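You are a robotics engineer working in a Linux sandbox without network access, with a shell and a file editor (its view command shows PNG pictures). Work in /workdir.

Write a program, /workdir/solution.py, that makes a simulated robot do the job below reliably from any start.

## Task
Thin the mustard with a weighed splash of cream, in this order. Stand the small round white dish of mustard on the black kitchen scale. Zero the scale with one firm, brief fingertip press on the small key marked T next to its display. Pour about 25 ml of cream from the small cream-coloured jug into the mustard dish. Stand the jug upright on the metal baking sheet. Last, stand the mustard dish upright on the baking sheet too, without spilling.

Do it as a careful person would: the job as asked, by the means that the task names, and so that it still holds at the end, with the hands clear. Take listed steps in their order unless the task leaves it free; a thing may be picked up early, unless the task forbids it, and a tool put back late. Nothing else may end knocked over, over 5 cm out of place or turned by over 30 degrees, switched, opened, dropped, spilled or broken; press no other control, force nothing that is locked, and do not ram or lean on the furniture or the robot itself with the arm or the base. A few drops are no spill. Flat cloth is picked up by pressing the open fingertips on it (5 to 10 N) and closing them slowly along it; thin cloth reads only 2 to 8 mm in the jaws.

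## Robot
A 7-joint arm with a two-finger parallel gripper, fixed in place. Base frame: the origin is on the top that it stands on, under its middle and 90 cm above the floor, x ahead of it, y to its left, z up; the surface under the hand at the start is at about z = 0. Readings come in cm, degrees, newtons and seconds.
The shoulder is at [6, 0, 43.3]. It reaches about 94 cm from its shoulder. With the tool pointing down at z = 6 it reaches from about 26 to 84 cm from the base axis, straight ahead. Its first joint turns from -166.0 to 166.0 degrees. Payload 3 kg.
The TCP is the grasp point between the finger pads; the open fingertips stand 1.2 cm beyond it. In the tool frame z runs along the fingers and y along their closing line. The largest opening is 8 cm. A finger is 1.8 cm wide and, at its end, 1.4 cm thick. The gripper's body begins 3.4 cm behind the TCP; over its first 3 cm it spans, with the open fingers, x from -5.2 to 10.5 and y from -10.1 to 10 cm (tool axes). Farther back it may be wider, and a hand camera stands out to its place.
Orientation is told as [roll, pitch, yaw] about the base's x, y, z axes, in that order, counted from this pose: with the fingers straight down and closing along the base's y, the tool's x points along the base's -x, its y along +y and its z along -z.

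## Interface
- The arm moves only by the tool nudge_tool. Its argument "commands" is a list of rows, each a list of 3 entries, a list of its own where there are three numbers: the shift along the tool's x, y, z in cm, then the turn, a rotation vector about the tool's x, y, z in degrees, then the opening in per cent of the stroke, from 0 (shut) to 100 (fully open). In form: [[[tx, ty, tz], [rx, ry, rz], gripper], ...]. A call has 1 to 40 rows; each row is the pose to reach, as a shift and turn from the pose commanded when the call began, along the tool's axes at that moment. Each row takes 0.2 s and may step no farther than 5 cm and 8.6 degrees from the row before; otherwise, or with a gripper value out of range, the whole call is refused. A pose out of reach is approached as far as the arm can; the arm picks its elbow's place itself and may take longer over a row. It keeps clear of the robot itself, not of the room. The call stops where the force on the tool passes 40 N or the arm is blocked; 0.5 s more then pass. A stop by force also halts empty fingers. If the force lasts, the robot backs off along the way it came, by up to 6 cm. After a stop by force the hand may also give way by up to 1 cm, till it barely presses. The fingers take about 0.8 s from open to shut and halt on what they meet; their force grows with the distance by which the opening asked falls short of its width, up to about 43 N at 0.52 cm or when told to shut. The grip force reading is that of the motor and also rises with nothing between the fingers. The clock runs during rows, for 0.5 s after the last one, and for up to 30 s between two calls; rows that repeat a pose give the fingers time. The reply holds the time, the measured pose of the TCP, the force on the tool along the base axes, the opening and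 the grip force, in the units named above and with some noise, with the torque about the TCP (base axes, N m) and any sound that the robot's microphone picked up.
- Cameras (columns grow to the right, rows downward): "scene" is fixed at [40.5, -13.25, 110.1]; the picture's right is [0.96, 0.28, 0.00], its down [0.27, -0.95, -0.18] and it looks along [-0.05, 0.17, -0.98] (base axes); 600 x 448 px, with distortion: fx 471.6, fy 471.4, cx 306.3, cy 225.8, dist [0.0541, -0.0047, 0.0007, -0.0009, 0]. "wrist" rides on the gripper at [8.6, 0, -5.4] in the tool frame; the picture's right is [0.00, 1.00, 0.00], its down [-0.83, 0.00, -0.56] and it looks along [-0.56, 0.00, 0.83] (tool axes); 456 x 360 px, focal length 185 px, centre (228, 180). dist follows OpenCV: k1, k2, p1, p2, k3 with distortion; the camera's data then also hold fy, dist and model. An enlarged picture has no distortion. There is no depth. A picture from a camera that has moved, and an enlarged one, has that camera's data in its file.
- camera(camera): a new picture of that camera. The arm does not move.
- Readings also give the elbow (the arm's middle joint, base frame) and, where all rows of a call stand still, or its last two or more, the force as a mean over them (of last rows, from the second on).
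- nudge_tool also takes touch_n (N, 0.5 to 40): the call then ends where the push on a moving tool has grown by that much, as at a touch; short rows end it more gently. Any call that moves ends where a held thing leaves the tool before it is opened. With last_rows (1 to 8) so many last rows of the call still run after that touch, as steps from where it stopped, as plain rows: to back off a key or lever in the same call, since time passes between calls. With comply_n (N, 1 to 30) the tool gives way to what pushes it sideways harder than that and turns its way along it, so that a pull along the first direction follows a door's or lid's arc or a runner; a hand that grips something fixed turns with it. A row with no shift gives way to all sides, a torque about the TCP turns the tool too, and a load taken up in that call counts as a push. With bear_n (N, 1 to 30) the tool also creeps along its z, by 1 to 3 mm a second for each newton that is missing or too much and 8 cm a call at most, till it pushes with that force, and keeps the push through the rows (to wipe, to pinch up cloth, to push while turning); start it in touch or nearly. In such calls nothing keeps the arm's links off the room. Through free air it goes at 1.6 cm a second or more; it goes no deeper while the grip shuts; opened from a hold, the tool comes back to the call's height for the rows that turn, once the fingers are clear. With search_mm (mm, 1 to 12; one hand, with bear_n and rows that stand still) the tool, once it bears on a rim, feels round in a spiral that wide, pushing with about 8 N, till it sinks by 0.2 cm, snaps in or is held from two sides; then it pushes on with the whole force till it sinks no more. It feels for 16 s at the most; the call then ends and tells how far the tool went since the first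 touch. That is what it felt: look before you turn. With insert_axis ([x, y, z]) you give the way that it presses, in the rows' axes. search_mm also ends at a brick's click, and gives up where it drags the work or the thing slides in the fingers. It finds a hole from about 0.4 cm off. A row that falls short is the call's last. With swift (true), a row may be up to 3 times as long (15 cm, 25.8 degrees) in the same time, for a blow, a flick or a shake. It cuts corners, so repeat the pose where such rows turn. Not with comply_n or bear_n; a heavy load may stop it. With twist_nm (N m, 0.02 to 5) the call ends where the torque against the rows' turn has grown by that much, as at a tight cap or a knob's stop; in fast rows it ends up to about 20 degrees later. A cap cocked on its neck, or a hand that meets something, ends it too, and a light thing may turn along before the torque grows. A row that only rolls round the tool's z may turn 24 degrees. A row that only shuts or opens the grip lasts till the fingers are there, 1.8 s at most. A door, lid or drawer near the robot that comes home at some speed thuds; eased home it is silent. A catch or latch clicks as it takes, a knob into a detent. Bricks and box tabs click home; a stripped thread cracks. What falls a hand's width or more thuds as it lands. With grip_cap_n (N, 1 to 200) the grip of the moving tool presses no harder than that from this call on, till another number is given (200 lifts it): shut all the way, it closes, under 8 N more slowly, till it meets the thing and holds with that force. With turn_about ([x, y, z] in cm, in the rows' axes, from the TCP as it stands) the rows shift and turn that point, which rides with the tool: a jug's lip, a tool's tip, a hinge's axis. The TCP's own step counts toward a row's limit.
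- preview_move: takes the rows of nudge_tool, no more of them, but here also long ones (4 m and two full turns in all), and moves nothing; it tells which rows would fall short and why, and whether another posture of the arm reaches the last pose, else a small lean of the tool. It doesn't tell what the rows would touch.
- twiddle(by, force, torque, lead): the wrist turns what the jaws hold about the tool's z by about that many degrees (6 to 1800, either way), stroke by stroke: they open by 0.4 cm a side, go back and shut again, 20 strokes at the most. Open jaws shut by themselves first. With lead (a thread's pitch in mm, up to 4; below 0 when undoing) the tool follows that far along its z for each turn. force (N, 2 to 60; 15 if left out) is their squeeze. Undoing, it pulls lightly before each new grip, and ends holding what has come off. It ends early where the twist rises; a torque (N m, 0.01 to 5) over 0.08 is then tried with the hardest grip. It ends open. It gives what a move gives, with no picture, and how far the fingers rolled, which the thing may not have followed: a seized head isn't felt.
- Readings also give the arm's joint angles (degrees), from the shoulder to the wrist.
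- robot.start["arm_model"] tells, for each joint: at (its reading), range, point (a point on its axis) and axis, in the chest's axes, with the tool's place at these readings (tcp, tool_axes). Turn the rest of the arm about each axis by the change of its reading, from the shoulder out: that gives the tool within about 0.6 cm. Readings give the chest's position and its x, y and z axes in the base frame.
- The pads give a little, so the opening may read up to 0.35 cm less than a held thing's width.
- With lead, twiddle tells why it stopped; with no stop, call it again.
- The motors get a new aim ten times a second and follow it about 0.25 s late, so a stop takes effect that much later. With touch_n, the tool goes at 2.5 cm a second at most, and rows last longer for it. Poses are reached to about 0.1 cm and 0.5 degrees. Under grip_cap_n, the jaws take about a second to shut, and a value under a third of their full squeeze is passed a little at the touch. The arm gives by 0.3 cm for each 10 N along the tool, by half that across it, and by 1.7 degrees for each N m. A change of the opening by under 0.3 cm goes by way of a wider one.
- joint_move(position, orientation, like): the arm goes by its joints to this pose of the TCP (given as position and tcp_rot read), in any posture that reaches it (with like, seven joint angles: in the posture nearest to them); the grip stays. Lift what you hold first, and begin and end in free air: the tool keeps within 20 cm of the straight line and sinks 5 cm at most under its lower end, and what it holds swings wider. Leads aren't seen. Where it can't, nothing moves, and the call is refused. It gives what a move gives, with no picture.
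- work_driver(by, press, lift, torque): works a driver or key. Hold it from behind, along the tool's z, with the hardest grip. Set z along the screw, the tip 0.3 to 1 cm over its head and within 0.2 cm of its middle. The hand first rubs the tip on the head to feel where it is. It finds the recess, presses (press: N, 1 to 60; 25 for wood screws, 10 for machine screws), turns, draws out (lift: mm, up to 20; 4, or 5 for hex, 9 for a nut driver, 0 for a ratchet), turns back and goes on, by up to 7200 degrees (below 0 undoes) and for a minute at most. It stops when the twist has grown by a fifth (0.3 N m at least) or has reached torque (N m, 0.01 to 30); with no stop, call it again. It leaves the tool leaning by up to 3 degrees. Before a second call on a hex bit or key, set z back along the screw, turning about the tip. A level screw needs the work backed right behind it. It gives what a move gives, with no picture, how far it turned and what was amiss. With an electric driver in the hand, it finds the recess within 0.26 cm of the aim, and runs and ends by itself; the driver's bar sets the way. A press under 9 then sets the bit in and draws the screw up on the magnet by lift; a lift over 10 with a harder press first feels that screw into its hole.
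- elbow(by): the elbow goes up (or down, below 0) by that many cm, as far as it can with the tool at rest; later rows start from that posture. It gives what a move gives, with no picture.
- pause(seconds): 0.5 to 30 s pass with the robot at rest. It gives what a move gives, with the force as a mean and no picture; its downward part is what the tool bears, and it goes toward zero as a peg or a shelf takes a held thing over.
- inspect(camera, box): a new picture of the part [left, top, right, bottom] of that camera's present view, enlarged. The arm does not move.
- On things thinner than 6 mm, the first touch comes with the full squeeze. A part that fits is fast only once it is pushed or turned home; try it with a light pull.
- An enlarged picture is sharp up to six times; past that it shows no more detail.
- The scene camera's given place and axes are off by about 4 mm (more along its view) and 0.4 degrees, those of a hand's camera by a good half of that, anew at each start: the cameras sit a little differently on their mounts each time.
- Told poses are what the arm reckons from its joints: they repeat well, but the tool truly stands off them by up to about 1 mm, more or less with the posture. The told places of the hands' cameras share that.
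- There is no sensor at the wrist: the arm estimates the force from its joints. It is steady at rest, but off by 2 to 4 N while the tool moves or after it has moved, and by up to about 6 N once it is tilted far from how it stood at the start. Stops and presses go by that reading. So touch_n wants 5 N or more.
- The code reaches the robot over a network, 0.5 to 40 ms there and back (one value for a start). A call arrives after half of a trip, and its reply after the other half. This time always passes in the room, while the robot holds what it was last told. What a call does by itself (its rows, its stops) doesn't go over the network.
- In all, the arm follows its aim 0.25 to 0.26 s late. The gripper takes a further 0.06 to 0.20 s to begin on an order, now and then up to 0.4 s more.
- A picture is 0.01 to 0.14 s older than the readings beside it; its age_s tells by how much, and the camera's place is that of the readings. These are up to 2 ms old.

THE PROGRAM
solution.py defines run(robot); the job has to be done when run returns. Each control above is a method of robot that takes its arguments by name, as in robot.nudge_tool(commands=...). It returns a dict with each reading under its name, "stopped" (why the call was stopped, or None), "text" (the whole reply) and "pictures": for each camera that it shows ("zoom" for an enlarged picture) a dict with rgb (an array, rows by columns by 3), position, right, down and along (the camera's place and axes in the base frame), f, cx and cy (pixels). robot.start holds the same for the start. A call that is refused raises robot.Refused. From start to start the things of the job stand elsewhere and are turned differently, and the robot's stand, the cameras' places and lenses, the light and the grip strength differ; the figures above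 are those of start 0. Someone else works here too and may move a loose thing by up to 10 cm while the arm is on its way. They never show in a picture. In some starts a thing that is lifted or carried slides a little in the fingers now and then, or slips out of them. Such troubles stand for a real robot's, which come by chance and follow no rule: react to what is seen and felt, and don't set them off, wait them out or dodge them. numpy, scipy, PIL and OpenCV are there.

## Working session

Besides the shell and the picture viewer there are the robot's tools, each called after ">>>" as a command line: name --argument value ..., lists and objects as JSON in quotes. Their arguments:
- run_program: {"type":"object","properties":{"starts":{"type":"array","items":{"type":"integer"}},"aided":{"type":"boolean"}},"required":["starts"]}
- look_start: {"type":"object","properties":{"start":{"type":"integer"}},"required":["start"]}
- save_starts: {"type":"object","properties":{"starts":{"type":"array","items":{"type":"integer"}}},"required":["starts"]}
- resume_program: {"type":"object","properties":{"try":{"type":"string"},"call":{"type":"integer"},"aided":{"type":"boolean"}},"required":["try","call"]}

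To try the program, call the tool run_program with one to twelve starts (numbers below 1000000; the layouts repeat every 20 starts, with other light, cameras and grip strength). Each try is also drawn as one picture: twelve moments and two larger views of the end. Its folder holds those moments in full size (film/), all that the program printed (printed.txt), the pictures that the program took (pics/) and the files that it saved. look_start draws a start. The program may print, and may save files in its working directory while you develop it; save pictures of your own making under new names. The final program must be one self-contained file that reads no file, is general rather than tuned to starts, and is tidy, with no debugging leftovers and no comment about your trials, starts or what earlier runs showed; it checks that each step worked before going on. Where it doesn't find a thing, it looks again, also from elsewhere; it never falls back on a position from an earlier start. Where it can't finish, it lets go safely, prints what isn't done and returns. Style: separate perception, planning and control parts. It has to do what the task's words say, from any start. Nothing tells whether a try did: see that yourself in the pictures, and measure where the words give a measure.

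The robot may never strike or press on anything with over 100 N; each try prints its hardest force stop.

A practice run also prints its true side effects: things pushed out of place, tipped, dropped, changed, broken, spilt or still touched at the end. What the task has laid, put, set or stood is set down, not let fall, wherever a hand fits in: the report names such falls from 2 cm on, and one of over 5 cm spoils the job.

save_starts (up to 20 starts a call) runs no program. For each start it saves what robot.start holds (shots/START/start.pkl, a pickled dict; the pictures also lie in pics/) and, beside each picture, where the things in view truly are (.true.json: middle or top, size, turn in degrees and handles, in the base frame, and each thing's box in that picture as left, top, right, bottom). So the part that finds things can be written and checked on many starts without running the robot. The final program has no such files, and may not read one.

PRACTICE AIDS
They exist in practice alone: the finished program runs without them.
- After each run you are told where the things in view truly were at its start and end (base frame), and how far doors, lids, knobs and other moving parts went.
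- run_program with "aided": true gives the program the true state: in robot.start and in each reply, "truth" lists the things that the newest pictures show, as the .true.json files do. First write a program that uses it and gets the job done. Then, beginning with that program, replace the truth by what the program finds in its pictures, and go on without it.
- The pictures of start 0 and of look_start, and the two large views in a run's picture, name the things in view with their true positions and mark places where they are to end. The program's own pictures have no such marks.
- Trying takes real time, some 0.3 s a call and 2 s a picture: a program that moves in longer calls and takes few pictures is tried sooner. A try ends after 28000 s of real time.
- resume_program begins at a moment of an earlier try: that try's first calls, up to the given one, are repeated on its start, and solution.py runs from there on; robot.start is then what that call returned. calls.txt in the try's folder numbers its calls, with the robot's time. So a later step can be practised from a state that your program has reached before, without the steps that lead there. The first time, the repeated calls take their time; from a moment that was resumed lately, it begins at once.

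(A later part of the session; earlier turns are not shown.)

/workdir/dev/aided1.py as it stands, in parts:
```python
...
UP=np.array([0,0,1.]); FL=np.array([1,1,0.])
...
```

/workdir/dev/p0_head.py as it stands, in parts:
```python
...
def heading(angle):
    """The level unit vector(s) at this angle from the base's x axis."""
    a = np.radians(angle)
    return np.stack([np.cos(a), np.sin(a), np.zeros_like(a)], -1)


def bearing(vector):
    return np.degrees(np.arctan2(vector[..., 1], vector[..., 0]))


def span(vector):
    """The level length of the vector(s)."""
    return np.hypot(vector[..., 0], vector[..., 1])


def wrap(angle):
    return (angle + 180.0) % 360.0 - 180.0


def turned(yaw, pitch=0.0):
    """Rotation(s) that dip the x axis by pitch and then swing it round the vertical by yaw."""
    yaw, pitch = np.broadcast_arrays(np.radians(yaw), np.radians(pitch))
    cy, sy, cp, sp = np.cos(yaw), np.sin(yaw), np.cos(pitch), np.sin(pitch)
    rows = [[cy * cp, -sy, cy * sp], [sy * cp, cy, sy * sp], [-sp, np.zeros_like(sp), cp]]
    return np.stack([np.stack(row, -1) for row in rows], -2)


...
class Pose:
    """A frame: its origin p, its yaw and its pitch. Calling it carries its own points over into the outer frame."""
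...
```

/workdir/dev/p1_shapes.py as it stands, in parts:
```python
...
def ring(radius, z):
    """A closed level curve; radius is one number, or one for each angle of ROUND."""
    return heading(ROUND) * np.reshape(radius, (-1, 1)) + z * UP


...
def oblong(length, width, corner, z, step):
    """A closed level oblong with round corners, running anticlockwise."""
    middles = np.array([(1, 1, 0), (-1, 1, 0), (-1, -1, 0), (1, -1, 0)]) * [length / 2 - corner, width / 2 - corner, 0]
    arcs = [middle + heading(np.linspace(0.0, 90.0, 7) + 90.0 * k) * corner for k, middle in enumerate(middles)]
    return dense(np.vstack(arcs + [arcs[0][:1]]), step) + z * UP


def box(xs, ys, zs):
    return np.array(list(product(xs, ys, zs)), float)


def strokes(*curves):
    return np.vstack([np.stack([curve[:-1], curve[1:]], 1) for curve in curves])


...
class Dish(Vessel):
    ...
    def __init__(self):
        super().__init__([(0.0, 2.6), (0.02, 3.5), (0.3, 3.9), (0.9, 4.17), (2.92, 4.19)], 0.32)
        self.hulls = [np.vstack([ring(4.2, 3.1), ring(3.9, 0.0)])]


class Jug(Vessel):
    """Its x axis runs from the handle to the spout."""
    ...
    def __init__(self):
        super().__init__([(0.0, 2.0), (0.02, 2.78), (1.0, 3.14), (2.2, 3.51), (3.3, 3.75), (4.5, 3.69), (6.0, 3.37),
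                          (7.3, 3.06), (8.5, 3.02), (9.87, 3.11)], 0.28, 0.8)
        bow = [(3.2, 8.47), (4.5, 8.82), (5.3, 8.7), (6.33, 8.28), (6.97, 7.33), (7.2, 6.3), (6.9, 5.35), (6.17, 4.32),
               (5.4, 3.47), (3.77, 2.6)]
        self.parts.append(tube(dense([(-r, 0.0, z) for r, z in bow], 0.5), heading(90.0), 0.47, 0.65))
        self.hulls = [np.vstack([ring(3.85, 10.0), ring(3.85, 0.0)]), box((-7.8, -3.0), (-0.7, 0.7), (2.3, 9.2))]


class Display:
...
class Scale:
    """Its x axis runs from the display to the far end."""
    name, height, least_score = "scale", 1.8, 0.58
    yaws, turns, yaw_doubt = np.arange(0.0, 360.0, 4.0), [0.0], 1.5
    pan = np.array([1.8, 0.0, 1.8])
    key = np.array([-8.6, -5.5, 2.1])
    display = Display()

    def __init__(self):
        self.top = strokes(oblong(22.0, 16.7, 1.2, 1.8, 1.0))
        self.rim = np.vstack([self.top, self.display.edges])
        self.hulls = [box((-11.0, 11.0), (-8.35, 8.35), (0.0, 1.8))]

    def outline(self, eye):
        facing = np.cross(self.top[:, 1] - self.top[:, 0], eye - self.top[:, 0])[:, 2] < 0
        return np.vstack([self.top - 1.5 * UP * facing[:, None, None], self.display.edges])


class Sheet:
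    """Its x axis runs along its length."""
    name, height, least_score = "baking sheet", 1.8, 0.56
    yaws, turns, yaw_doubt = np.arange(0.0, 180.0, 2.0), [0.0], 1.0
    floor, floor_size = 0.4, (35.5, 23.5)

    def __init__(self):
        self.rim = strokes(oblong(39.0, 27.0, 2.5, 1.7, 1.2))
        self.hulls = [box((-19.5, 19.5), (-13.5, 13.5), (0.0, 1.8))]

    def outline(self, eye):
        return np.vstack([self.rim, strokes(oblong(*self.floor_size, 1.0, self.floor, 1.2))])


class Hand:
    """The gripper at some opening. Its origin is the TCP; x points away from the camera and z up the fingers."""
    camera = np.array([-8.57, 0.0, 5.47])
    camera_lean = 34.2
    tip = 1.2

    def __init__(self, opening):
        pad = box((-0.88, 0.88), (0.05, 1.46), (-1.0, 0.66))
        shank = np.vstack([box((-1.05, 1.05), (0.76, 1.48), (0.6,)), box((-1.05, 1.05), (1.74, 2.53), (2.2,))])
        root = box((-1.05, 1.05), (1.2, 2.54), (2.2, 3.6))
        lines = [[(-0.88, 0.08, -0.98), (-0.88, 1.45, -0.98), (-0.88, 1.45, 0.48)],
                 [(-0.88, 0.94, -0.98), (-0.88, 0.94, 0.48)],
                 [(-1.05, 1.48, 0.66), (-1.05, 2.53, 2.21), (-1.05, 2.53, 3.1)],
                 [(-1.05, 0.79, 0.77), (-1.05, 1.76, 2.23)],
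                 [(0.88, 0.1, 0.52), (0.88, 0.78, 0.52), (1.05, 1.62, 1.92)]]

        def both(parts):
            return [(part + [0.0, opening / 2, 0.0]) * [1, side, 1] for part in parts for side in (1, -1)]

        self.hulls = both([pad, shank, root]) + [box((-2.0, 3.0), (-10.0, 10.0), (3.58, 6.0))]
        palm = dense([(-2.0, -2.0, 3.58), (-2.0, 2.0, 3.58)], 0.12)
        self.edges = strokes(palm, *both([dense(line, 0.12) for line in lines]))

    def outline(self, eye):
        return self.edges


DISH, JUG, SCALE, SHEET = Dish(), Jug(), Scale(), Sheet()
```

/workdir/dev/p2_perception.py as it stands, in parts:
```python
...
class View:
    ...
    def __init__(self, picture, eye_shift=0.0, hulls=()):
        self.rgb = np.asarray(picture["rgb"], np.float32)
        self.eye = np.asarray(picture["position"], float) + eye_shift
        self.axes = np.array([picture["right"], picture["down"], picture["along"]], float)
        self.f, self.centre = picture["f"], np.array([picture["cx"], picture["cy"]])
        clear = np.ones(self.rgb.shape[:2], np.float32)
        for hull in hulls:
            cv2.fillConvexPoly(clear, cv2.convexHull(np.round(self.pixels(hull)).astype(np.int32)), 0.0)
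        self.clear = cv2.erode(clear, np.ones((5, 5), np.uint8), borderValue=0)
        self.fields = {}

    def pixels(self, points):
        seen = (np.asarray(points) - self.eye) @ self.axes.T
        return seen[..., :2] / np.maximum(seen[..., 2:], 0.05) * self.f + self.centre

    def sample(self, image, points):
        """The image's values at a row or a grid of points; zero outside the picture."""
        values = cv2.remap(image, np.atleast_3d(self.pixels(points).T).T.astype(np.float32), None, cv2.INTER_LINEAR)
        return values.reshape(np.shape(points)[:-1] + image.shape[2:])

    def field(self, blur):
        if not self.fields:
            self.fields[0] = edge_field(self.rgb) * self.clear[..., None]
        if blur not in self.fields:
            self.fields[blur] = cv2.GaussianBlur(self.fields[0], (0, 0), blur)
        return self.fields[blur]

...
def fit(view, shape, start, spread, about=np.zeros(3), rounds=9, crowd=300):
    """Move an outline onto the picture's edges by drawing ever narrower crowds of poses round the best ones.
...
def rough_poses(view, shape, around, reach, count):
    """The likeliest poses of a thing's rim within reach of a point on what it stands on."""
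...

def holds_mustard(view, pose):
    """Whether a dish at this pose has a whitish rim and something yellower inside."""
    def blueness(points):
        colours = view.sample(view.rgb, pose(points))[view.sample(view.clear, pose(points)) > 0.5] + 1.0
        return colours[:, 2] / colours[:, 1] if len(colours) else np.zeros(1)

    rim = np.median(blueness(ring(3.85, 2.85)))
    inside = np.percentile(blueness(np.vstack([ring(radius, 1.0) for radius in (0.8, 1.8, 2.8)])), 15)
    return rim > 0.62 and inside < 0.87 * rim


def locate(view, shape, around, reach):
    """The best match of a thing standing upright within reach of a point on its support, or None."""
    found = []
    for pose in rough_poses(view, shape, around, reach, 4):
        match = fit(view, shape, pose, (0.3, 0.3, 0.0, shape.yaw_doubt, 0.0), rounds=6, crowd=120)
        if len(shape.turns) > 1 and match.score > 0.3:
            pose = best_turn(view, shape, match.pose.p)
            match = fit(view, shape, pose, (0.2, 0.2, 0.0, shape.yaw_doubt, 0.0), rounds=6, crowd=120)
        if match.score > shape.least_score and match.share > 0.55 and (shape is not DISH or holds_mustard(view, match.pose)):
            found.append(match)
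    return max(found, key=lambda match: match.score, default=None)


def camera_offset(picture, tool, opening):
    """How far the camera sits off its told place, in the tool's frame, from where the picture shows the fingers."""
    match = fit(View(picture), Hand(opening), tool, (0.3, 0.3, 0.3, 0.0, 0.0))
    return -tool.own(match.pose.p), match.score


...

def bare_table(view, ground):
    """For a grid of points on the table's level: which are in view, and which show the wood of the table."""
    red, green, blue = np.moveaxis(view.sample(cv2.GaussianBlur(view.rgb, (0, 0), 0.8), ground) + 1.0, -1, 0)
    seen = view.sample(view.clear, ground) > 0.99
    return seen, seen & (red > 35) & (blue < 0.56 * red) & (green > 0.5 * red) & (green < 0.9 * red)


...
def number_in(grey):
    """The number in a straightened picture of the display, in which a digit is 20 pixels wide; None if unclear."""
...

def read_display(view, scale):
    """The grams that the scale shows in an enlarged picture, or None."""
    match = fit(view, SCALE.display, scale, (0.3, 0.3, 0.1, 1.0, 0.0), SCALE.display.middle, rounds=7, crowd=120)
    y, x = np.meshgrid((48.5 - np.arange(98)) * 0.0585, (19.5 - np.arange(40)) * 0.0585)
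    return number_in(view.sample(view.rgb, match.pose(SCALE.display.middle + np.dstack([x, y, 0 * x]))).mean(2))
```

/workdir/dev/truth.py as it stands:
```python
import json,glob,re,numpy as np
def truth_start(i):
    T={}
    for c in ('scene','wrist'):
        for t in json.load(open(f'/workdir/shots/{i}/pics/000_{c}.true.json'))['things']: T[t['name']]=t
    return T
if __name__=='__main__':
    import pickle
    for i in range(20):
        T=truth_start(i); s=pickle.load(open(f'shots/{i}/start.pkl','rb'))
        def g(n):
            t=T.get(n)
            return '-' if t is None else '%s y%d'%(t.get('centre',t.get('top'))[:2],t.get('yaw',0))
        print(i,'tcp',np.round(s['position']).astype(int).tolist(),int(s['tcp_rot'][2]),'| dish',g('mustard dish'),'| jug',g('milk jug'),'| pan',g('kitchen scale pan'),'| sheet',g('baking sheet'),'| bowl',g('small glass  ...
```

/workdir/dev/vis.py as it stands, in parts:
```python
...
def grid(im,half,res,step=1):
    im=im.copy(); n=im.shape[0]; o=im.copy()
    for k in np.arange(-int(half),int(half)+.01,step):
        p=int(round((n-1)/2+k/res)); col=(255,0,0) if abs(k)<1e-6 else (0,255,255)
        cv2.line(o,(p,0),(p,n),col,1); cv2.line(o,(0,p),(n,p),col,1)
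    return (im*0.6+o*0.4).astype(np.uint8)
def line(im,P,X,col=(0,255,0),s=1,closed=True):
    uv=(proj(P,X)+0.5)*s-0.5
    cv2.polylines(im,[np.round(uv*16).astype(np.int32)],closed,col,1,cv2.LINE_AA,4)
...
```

```bash
cd /workdir && python3 - <<'E'
import re
s=open('dev/p1_shapes.py').read()
s=s.replace('''    pan = np.array([1.8, 0.0, 1.8])
    key =''','''    floor, floor_size = np.array([1.8, 0.0, 1.8]), np.array([14.0, 14.6])
    key =''')
s=s.replace('''"""Its x axis runs from the display to the far end."""''','''"""Its x axis runs from the display to the far end. Its floor is the weighing pan."""''')
s=s.replace('''    floor, floor_size = 0.4, (35.5, 23.5)
''','''    floor, floor_size = np.array([0.0, 0.0, 0.4]), np.array([35.5, 23.5])
''')
s=s.replace('''        self.hulls = [box((-19.5, 19.5), (-13.5, 13.5), (0.0, 1.8))]
''','''        walls = [box((18.0, 19.5), (-13.5, 13.5), (0.0, 1.8)), box((-19.5, 19.5), (12.0, 13.5), (0.0, 1.8))]
        self.hulls = [box((-19.5, 19.5), (-13.5, 13.5), (0.0, 0.4))] + walls + [wall * [-1, -1, 1] for wall in walls]
''')
s=s.replace("strokes(oblong(*self.floor_size, 1.0, self.floor, 1.2))","strokes(oblong(*self.floor_size, 1.0, self.floor[2], 1.2))")
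s=s.replace('''        self.hulls = [np.vstack([ring(4.2, 3.1), ring(3.9, 0.0)])]
''','''        self.hulls = [np.vstack([ring(4.2, 3.1), ring(3.9, 0.0)])]
        self.underside = ring(4.2, 0.0)[::4]
''')
s=s.replace('''box((-7.8, -3.0), (-0.7, 0.7), (2.3, 9.2))]
''','''box((-7.8, -3.0), (-0.7, 0.7), (2.3, 9.2))]
        self.underside = np.vstack([ring(3.85, 0.0)[::4], [(-5.5, 0.0, 2.5), (-7.7, 0.0, 4.5)]])
''')
s=s.replace('''    camera = np.array([-8.57, 0.0, 5.47])
    camera_lean = 34.2
    tip = 1.2
''','''    camera, camera_lean = np.array([-8.57, 0.0, 5.47]), 34.2
    tip = 1.2
    underside = np.vstack([box((-1.0, 1.0), (-2.7, 0.0, 2.7), (-1.8,)),
                           box(np.linspace(-10.5, 5.2, 7), np.linspace(-10.1, 10.1, 9), (2.4,))])
''')
s=s.replace('''DISH, JUG, SCALE, SHEET = Dish(), Jug(), Scale(), Sheet()''','''THINGS = SCALE, SHEET, DISH, JUG = Scale(), Sheet(), Dish(), Jug()
PLATFORM = box((-19.5, 15.3), (-12.5, 22.2), (0.0, 10.0))
SHOULDER = np.array([6.0, 0.0, 0.0])''')
open('dev/p1_shapes.py','w').write(s)

s=open('dev/p2_perception.py').read()
s=s.replace('''        clear = np.ones(self.rgb.shape[:2], np.float32)
        for hull in hulls:
            cv2.fillConvexPoly(clear, cv2.convexHull(np.round(self.pixels(hull)).astype(np.int32)), 0.0)
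        self.clear = cv2.erode(clear, np.ones((5, 5), np.uint8), borderValue=0)
        self.fields = {}
''','''        self.clear = self.outside(hulls)
        self.fields = {}

    def outside(self, hulls):
        """An image that is 1 where none of these hulls shows, and 0 elsewhere."""
        image = np.ones(self.rgb.shape[:2], np.float32)
        for hull in hulls:
            cv2.fillConvexPoly(image, cv2.convexHull(np.round(self.pixels(hull)).astype(np.int32)), 0.0)
        return cv2.erode(image, np.ones((5, 5), np.uint8), borderValue=0)
''')
s=s.replace('''    def field(self, blur):''','''    def colours(self, points):
        """Red, green and blue of those of the points that are in view."""
        seen = self.sample(self.clear, points) > 0.5
        return self.sample(self.rgb, points)[seen].T + 1.0 if seen.any() else np.ones((3, 1))

    def field(self, blur):''')
a=s.index('def holds_mustard'); b=s.index('def locate')
s=s[:a]+'''def coloured_right(view, shape, pose):
    """Whether the colours fit: mustard in a white dish, a pale window in a dark scale, a grey sheet."""
    def blueness(points):
        _, green, blue = view.colours(pose(points))
        return blue / green

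    def greens(points):
        return view.colours(pose(points))[1]

    if shape is DISH:
        rim = np.median(blueness(ring(3.85, 2.85)))
        return rim > 0.62 and np.percentile(blueness(np.vstack([ring(r, 1.0) for r in (0.8, 1.8, 2.8)])), 15) < 0.87 * rim
    if shape is SCALE:
        window = oblong(1.8, 5.2, 0.1, 0.0, 0.3) + SCALE.display.middle
        return np.median(greens(window)) > 1.3 * np.percentile(greens(oblong(19.5, 14.0, 1.0, 1.8, 1.0)), 25)
    if shape is SHEET:
        return np.percentile(blueness(box(np.arange(-15, 16, 2), np.arange(-9, 10, 2), (0.4,))), 30) > 0.72
    return True


'''+s[b:]
s=s.replace("and (shape is not DISH or holds_mustard(view, match.pose)):","and coloured_right(view, shape, match.pose):")
s=s.replace('''def camera_offset(''','''def still_there(view, shape, pose):
    """Whether what little shows of a large thing fits its old pose about as well as any pose nearby."""
    def evidence(start):
        match = fit(view, shape, start, (0.3, 0.3, 0.0, shape.yaw_doubt, 0.0), rounds=6, crowd=120)
        return (match.score - 0.2) * match.share

    return all(evidence(pose) > 0.75 * evidence(other) for other in rough_poses(view, shape, pose.p, 12.0, 2))


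def camera_offset(''')
a=s.index('def bare_table'); b=s.index('FONT =')
s=s[:a]+'''def table_cover(view, ground, hulls):
    """For a grid of points on the table's level: which are in view beside these hulls, show wood, and show clutter."""
    red, green, blue = np.moveaxis(view.sample(cv2.GaussianBlur(view.rgb, (0, 0), 0.8), ground) + 1.0, -1, 0)
    seen = (view.sample(view.clear * view.outside(hulls), ground) > 0.99) & (span(ground - view.eye) < 0.9 * view.eye[2])
    wood = seen & (red > 35) & (blue < 0.56 * red) & (green > 0.5 * red) & (green < 0.9 * red)
    floor = red < 0.35 * np.median(np.r_[red[wood], 100.0])
    clutter = cv2.morphologyEx((seen & ~wood & ~floor).astype(np.uint8), cv2.MORPH_OPEN, np.ones((3, 3), np.uint8))
    return seen, wood, clutter > 0


'''+s[b:]
a=s.index('def read_display')
s=s[:a]+'''def read_display(view, scale):
    """The grams that the scale shows in an enlarged picture; None if they are partly hidden or unclear."""
    match = fit(view, SCALE.display, scale, (0.3, 0.3, 0.1, 1.0, 0.0), SCALE.display.middle, rounds=7, crowd=120)
    y, x = np.meshgrid((48.5 - np.arange(98)) * 0.0585, (19.5 - np.arange(40)) * 0.0585)
    window = match.pose(SCALE.display.middle + np.dstack([x, y, 0 * x]))
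    if view.sample(view.clear, window[4:-4, 8:-8]).min() < 0.5:
        return None
    return number_in(view.sample(view.rgb, window).mean(2))
'''
open('dev/p2_perception.py','w').write(s)
E
cat > dev/p3_planning.py <<'E'


# ---------------------------------------------------------------------------------------------------------------------
# Planning. A height map of the table rates grasps, places and routes.
# ---------------------------------------------------------------------------------------------------------------------

HOVER = 13.5            # with the TCP this high, the empty hand clears everything on the table
CLEARANCE = 2.6         # kept under a carried thing, which may sag in the fingers
CLUTTER_HEIGHT = 6.0    # taken for anything on the table that isn't a thing of the job
EASY_REACH = 36.0       # nearer to the shoulder than this, the arm has to swing its elbow aside
GROUND = np.dstack(np.meshgrid(np.arange(-30.0, 101.0), np.arange(-80.0, 91.0), 0.0))
SEARCH_SPOTS = SHOULDER + 38.0 * heading(np.array([35.0, -25.0, 80.0, -70.0, 5.0]))

# The way of the jug's lip: for each tilt, how far it is short of the dish's middle and above the dish's foot.
POUR_TILTS = 0.0, 30.0, 48.0, 56.0, 62.0
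POUR_SHORT = 9.2, 4.5, 2.0, 0.8, 0.5
POUR_HEIGHT = 12.5, 10.7, 8.4, 7.0, 6.2
POUR_SIDES = 58.0, -58.0, 75.0, -75.0  # yaws of the jug against the scale's that keep the display in view


@dataclass(frozen=True)
class Pinch:
    """Where the TCP may go in a thing's frame, the opening to come with (per cent), and what the shut jaws then read."""
    points: tuple
    opening: float
    widths: tuple
    play: float  # how far the thing may slide before it has to be taken anew


PINCHES = {DISH: Pinch(((0.0, 4.0, 2.9), (0.0, -4.0, 2.9)), 30.0, (0.25, 0.8), 0.55),
           JUG: Pinch(((-5.95, 0.0, 8.1),), 50.0, (0.95, 1.6), 0.75)}


@dataclass(frozen=True)
class Hold:
    """How a thing sits in the fingers: its foot in the hand's frame, and its swing about their closing line."""
    shape: Vessel
    foot: np.ndarray
    swing: float = 0.0

    def thing_at(self, hand):
        return Pose(hand(self.foot), hand.yaw, hand.pitch + self.swing)

    def hand_at(self, thing):
        pitch = thing.pitch - self.swing
        return Pose(thing.p - turned(thing.yaw, pitch) @ self.foot, thing.yaw, pitch)

    @cached_property
    def hand(self):
        """The hand in the thing's frame."""
        return self.hand_at(Pose(np.zeros(3)))

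    @cached_property
    def underside(self):
        return np.vstack([self.shape.underside, self.hand(Hand.underside)])

    @property
    def looseness(self):
        """0 for a fresh hold, and over 1 once the thing has slid or swung so far that it should be taken anew."""
        pinch = PINCHES[self.shape]
        return max(np.linalg.norm(self.hand.p - pinch.points, axis=1).min() / pinch.play, abs(self.swing) / 13.0)


def cells(points):
    """Column and row in GROUND of each point."""
    return np.round(points[..., :2] - GROUND[0, 0, :2]).astype(np.int32)


def widened(grid, margin):
    return cv2.dilate(grid.astype(np.float32), cv2.getStructuringElement(cv2.MORPH_ELLIPSE, (2 * margin + 1,) * 2))


def height_map(hulls):
    heights = np.zeros(GROUND.shape[:2], np.float32)
    for hull in sorted(hulls, key=lambda hull: hull[:, 2].max()):
        cv2.fillConvexPoly(heights, cv2.convexHull(cells(hull)), float(hull[:, 2].max()))
    return heights


class Terrain:
    """A height map, widened by a narrow, a middling and a broad margin."""

    def __init__(self, heights):
        self.maps = np.array([widened(heights, margin) for margin in (1, 2, 4)])

    def depths(self, points):
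        """For each margin and each cloud of points, how deep its deepest point lies in the terrain."""
        column, row = np.moveaxis(np.clip(cells(points), 0, np.array(GROUND.shape[1::-1]) - 1), -1, 0)
        return (self.maps[:, row, column] - points[..., 2]).max(-1)

    def crowding(self, points):
        return np.array([12.0, 4.0, 1.0]) @ np.clip(self.depths(points), 0.0, 2.0)


class Scene:
    """What has been seen of the table: the poses of the job's things, bare wood, and clutter."""

    def __init__(self):
        self.poses = {}
        self.bare = np.zeros(GROUND.shape[:2], bool)
        self.clutter = np.zeros(GROUND.shape[:2], bool)

    def hulls(self, without=None):
        return [PLATFORM] + [pose(hull) for shape, pose in self.poses.items() if shape is not without for hull in shape.hulls]

    def terrain(self, without=None):
        return Terrain(np.maximum(height_map(self.hulls(without)), CLUTTER_HEIGHT * self.clutter))

    def note_cover(self, seen, wood, clutter):
        covered = height_map(self.hulls()) > 0
        self.bare = np.where(seen, wood, self.bare) & ~covered
        self.clutter = np.where(seen, clutter, self.clutter) & ~covered

    def distrust_around(self, shape):
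        """Stop counting on bare wood where this thing may have been moved to."""
        self.bare &= widened(height_map([self.poses[shape](hull) for hull in shape.hulls]), 10) == 0

    def over(self, point, support, margin=0.0):
        """Whether a point lies over the floor of the scale or the sheet, at least margin inside its edge."""
        return (support in self.poses and
                bool(np.all(np.abs(self.poses[support].own(point) - support.floor)[:2] < support.floor_size / 2 - margin)))

    def stands_on(self, shape, support):
        return shape in self.poses and self.over(self.poses[shape].p, support, 3.5)

    def under(self, point):
        """The point beneath this one on which a vessel would stand."""
        return point * FLAT + UP * max([support.floor[2] for support in (SCALE, SHEET) if self.over(point, support)] + [0.0])

    def spots_on(self, support, shape):
        """Where to stand a thing: on the pan away from the display, or on one half of the sheet, near its middle."""
        if support is SCALE:
            return self.poses[SCALE](SCALE.floor + [[2.0, 0.0, 0.0]])
        spots = self.poses[SHEET](box((-8.0, 8.0), (-3.0, 0.0, 3.0), (SHEET.floor[2],)))
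        room = span(spots - self.poses[JUG if shape is DISH else DISH].p)
        return spots[room >= min(14.0, room.max())]

    def bare_spots(self, near):
        """The nearest places on the table with room for a thing."""
        spots = GROUND[::2, ::2][widened(~self.bare, 6)[::2, ::2] == 0]
        return spots[np.argsort(span(spots - near))[:60]]


def wound(yaw, point):
    """The same heading, counted so that the wrist can turn to it at this point."""
    middle = bearing(point - SHOULDER) + 45.0
    return middle + wrap(yaw - middle)


def strain(points, yaws):
    """How awkward the arm finds it to hold the hand at these points and yaws."""
    reach, twist = span(points - SHOULDER), yaws - bearing(points - SHOULDER)
    return (0.4 * np.maximum(EASY_REACH - reach, 0.0) + 0.4 * np.maximum(reach - 70.0, 0.0) +
            0.01 * np.abs(twist) + 0.2 * np.maximum(np.abs(twist - 45.0) - 135.0, 0.0))


def stance_cost(terrain, hold, thing):
    return terrain.crowding(thing(hold.underside)) + strain(thing(hold.hand.p), thing.yaw)


def lookout(spot, height):
    """The hand's pose that has its camera at this height, looking at a spot on the table."""
    reach, yaw = span(spot - SHOULDER), bearing(spot - SHOULDER)
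    eye_reach = np.clip(reach - 6.0, 30.0, 48.0)
    pitch = Hand.camera_lean - np.degrees(np.arctan2(reach - eye_reach, height))
    return Pose(SHOULDER + eye_reach * heading(yaw) + height * UP - turned(yaw, pitch) @ Hand.camera, yaw, pitch)


def hovering(hand):
    return Pose(hand.p * FLAT + HOVER * UP, hand.yaw)


def plan_travel(start, goal):
    """The way of the empty hand between two poses above the things: out from the base, round it, and in again."""
    def polar(pose):
        return np.array([span(pose.p - SHOULDER), pose.p[2], bearing(pose.p - SHOULDER), pose.yaw, pose.pitch])

    def at_least(values, reach, height):
        return np.r_[np.maximum(values[:2], (reach, height)), values[2:]]

    a, b = polar(start), polar(goal)
    corners = [a, at_least(a, EASY_REACH, 0.0), at_least(a, EASY_REACH, 16.0),
               at_least(b, EASY_REACH, 16.0), at_least(b, EASY_REACH, 0.0), b]
    steps = np.vstack([np.linspace(one, other, 16) for one, other in zip(corners, corners[1:])])
    return [Pose(SHOULDER + reach * heading(side) + z * UP, yaw, pitch) for reach, z, side, yaw, pitch in steps]


def plan_grasp(scene, shape):
    """The hold to take on a thing, and the thing's pose with the yaw that the hand then has."""
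    terrain, pose = scene.terrain(shape), scene.poses[shape]
    holds = [Hold(shape, -np.array(point)) for point in PINCHES[shape].points]
    yaws = np.arange(0.0, 360.0, 10.0) if shape is DISH else [pose.yaw]
    grasps = [(hold, Pose(pose.p, wound(yaw, Pose(pose.p, yaw)(hold.hand.p)))) for hold in holds for yaw in yaws]
    return min(grasps, key=lambda grasp: stance_cost(terrain, *grasp))


def plan_place(scene, hold, now, spots):
    """The best pose on one of these spots for a thing that is now in the hand."""
    terrain = scene.terrain(hold.shape)
    places = [Pose(spot, now.yaw + turn) for spot in spots for turn in np.arange(-120.0, 121.0, 15.0)]
    return min(places, key=lambda place: stance_cost(terrain, hold, place) + 0.1 * span(place.p - now.p)
               + 0.012 * abs(place.yaw - now.yaw))


def plan_route(scene, hold, start, goal):
    """The legs along which to carry a thing upright till it hangs over the goal: straight up, then a low, level curve."""
    terrain = scene.terrain(hold.shape)
    midway = Pose((start.p + goal.p) / 2, bearing(goal.p - start.p))
    t = np.linspace(0.0, 1.0, 41)

    def route(lead, bend, haste):
        places = np.stack([(1 - t) ** 2, 2 * t * (1 - t), t ** 2], 1) @ [start.p, midway([lead, bend, 0.0]), goal.p] * FLAT
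        yaws = start.yaw + (goal.yaw - start.yaw) * (t + haste * t * (1 - t))
        cloud = hold.underside @ turned(yaws).transpose(0, 2, 1) + places[:, None]
        height = max(terrain.depths(cloud)[0].max(), goal.p[2]) + CLEARANCE
        cost = (span(np.diff(places, axis=0)).sum() + 6.0 * height + abs(haste) +
                3.0 * terrain.crowding(cloud + (height - 1.0) * UP).mean() +
                10.0 * strain(places + turned(yaws) @ hold.hand.p, yaws).mean())
        return cost, places + height * UP, yaws

    options = product((-12.0, 0.0, 12.0), np.arange(-42.0, 43.0, 6.0), (-1.0, 0.0, 1.0))
    _, places, yaws = min((route(*option) for option in options), key=lambda rated: rated[0])
    effort = np.cumsum(np.maximum(span(np.diff(places, axis=0)) / 16.0, np.abs(np.diff(yaws)) / 70.0))
    cuts = 1 + np.searchsorted(effort, np.linspace(0.0, effort[-1], int(effort[-1]) + 2)[1:-1])
    return [[Pose(places[k], yaws[k]) for k in leg] for leg in np.split(np.arange(len(t)), np.r_[1, cuts + 1]) if len(leg)]


def plan_presses(scene):
    """Poses of the shut hand with its fingertips on the scale's key, the best first."""
    terrain, scale = scene.terrain(), scene.poses[SCALE]
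    point = scale(SCALE.key) + Hand.tip * UP
    hands = [Pose(point, wound(scale.yaw + turn, point)) for turn in (0.0, 35.0, -35.0, 70.0, -70.0)]
    return sorted(hands, key=lambda hand: terrain.crowding(hand(Hand.underside)) + strain(hand.p, hand.yaw))


def stand_by(scene, side):
    """Where the jug waits before a pour from this side, so that the camera sees the dish past it."""
    dish = scene.poses[DISH].p
    yaw = wound(scene.poses[SCALE].yaw + side, dish)
    return Pose(Pose(dish, yaw)([-12.0, 10.0 * np.sign(side), 0.0]), yaw)


def pouring(dish, yaw, tilt):
    """The jug's pose at this tilt."""
    lip = dish - np.interp(tilt, POUR_TILTS, POUR_SHORT) * heading(yaw) + np.interp(tilt, POUR_TILTS, POUR_HEIGHT) * UP
    return Pose(lip - turned(yaw, tilt) @ JUG.lip, yaw, tilt)
E
python3 - <<'E'
exec(open('/workdir/dev/dv.py').read())
print(GROUND.shape)
# clearance between jug and dish / pan along the pour
dish=np.vstack([ring(r,z) for r,z in ((4.2,3.1),(3.9,3.1),(4.2,2),(4.2,1))])
for t in (0,10,20,30,40,48,56,62,68,75,85):
    P=pouring(np.zeros(3),0.,t); pts=np.vstack([P(p.reshape(-1,3)) for p in JUG.parts])
    d=np.linalg.norm(pts[:,None]-dish[None],axis=-1).min()
    h=Hold(JUG,-np.array(PINCHES[JUG].points[0])).hand_at(P)
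    print(t,'to dish %.1f'%d,'lowest %.1f'%pts[:,2].min(),'tcp',np.round(h.p,1))
E
```

```text
(171, 131, 3)
0 to dish 5.6 lowest 2.6 tcp [-19.    0.   10.7]
10 to dish 5.2 lowest 2.4 tcp [-17.5   0.   11.8]
20 to dish 4.6 lowest 2.4 tcp [-15.8   0.   12.9]
30 to dish 4.1 lowest 2.7 tcp [-13.8   0.   14. ]
40 to dish 3.3 lowest 2.6 tcp [-11.7   0.   14.3]
48 to dish 2.6 lowest 2.6 tcp [-9.9  0.  14.4]
56 to dish 1.5 lowest 2.3 tcp [-7.7  0.  14.1]
62 to dish 1.2 lowest 2.5 tcp [-6.7  0.  14. ]
68 to dish 1.7 lowest 3.4 tcp [-5.8  0.  14.6]
75 to dish 2.3 lowest 4.5 tcp [-4.8  0.  15.2]
85 to dish 3.1 lowest 5.7 tcp [-3.1  0.  15.8]
```

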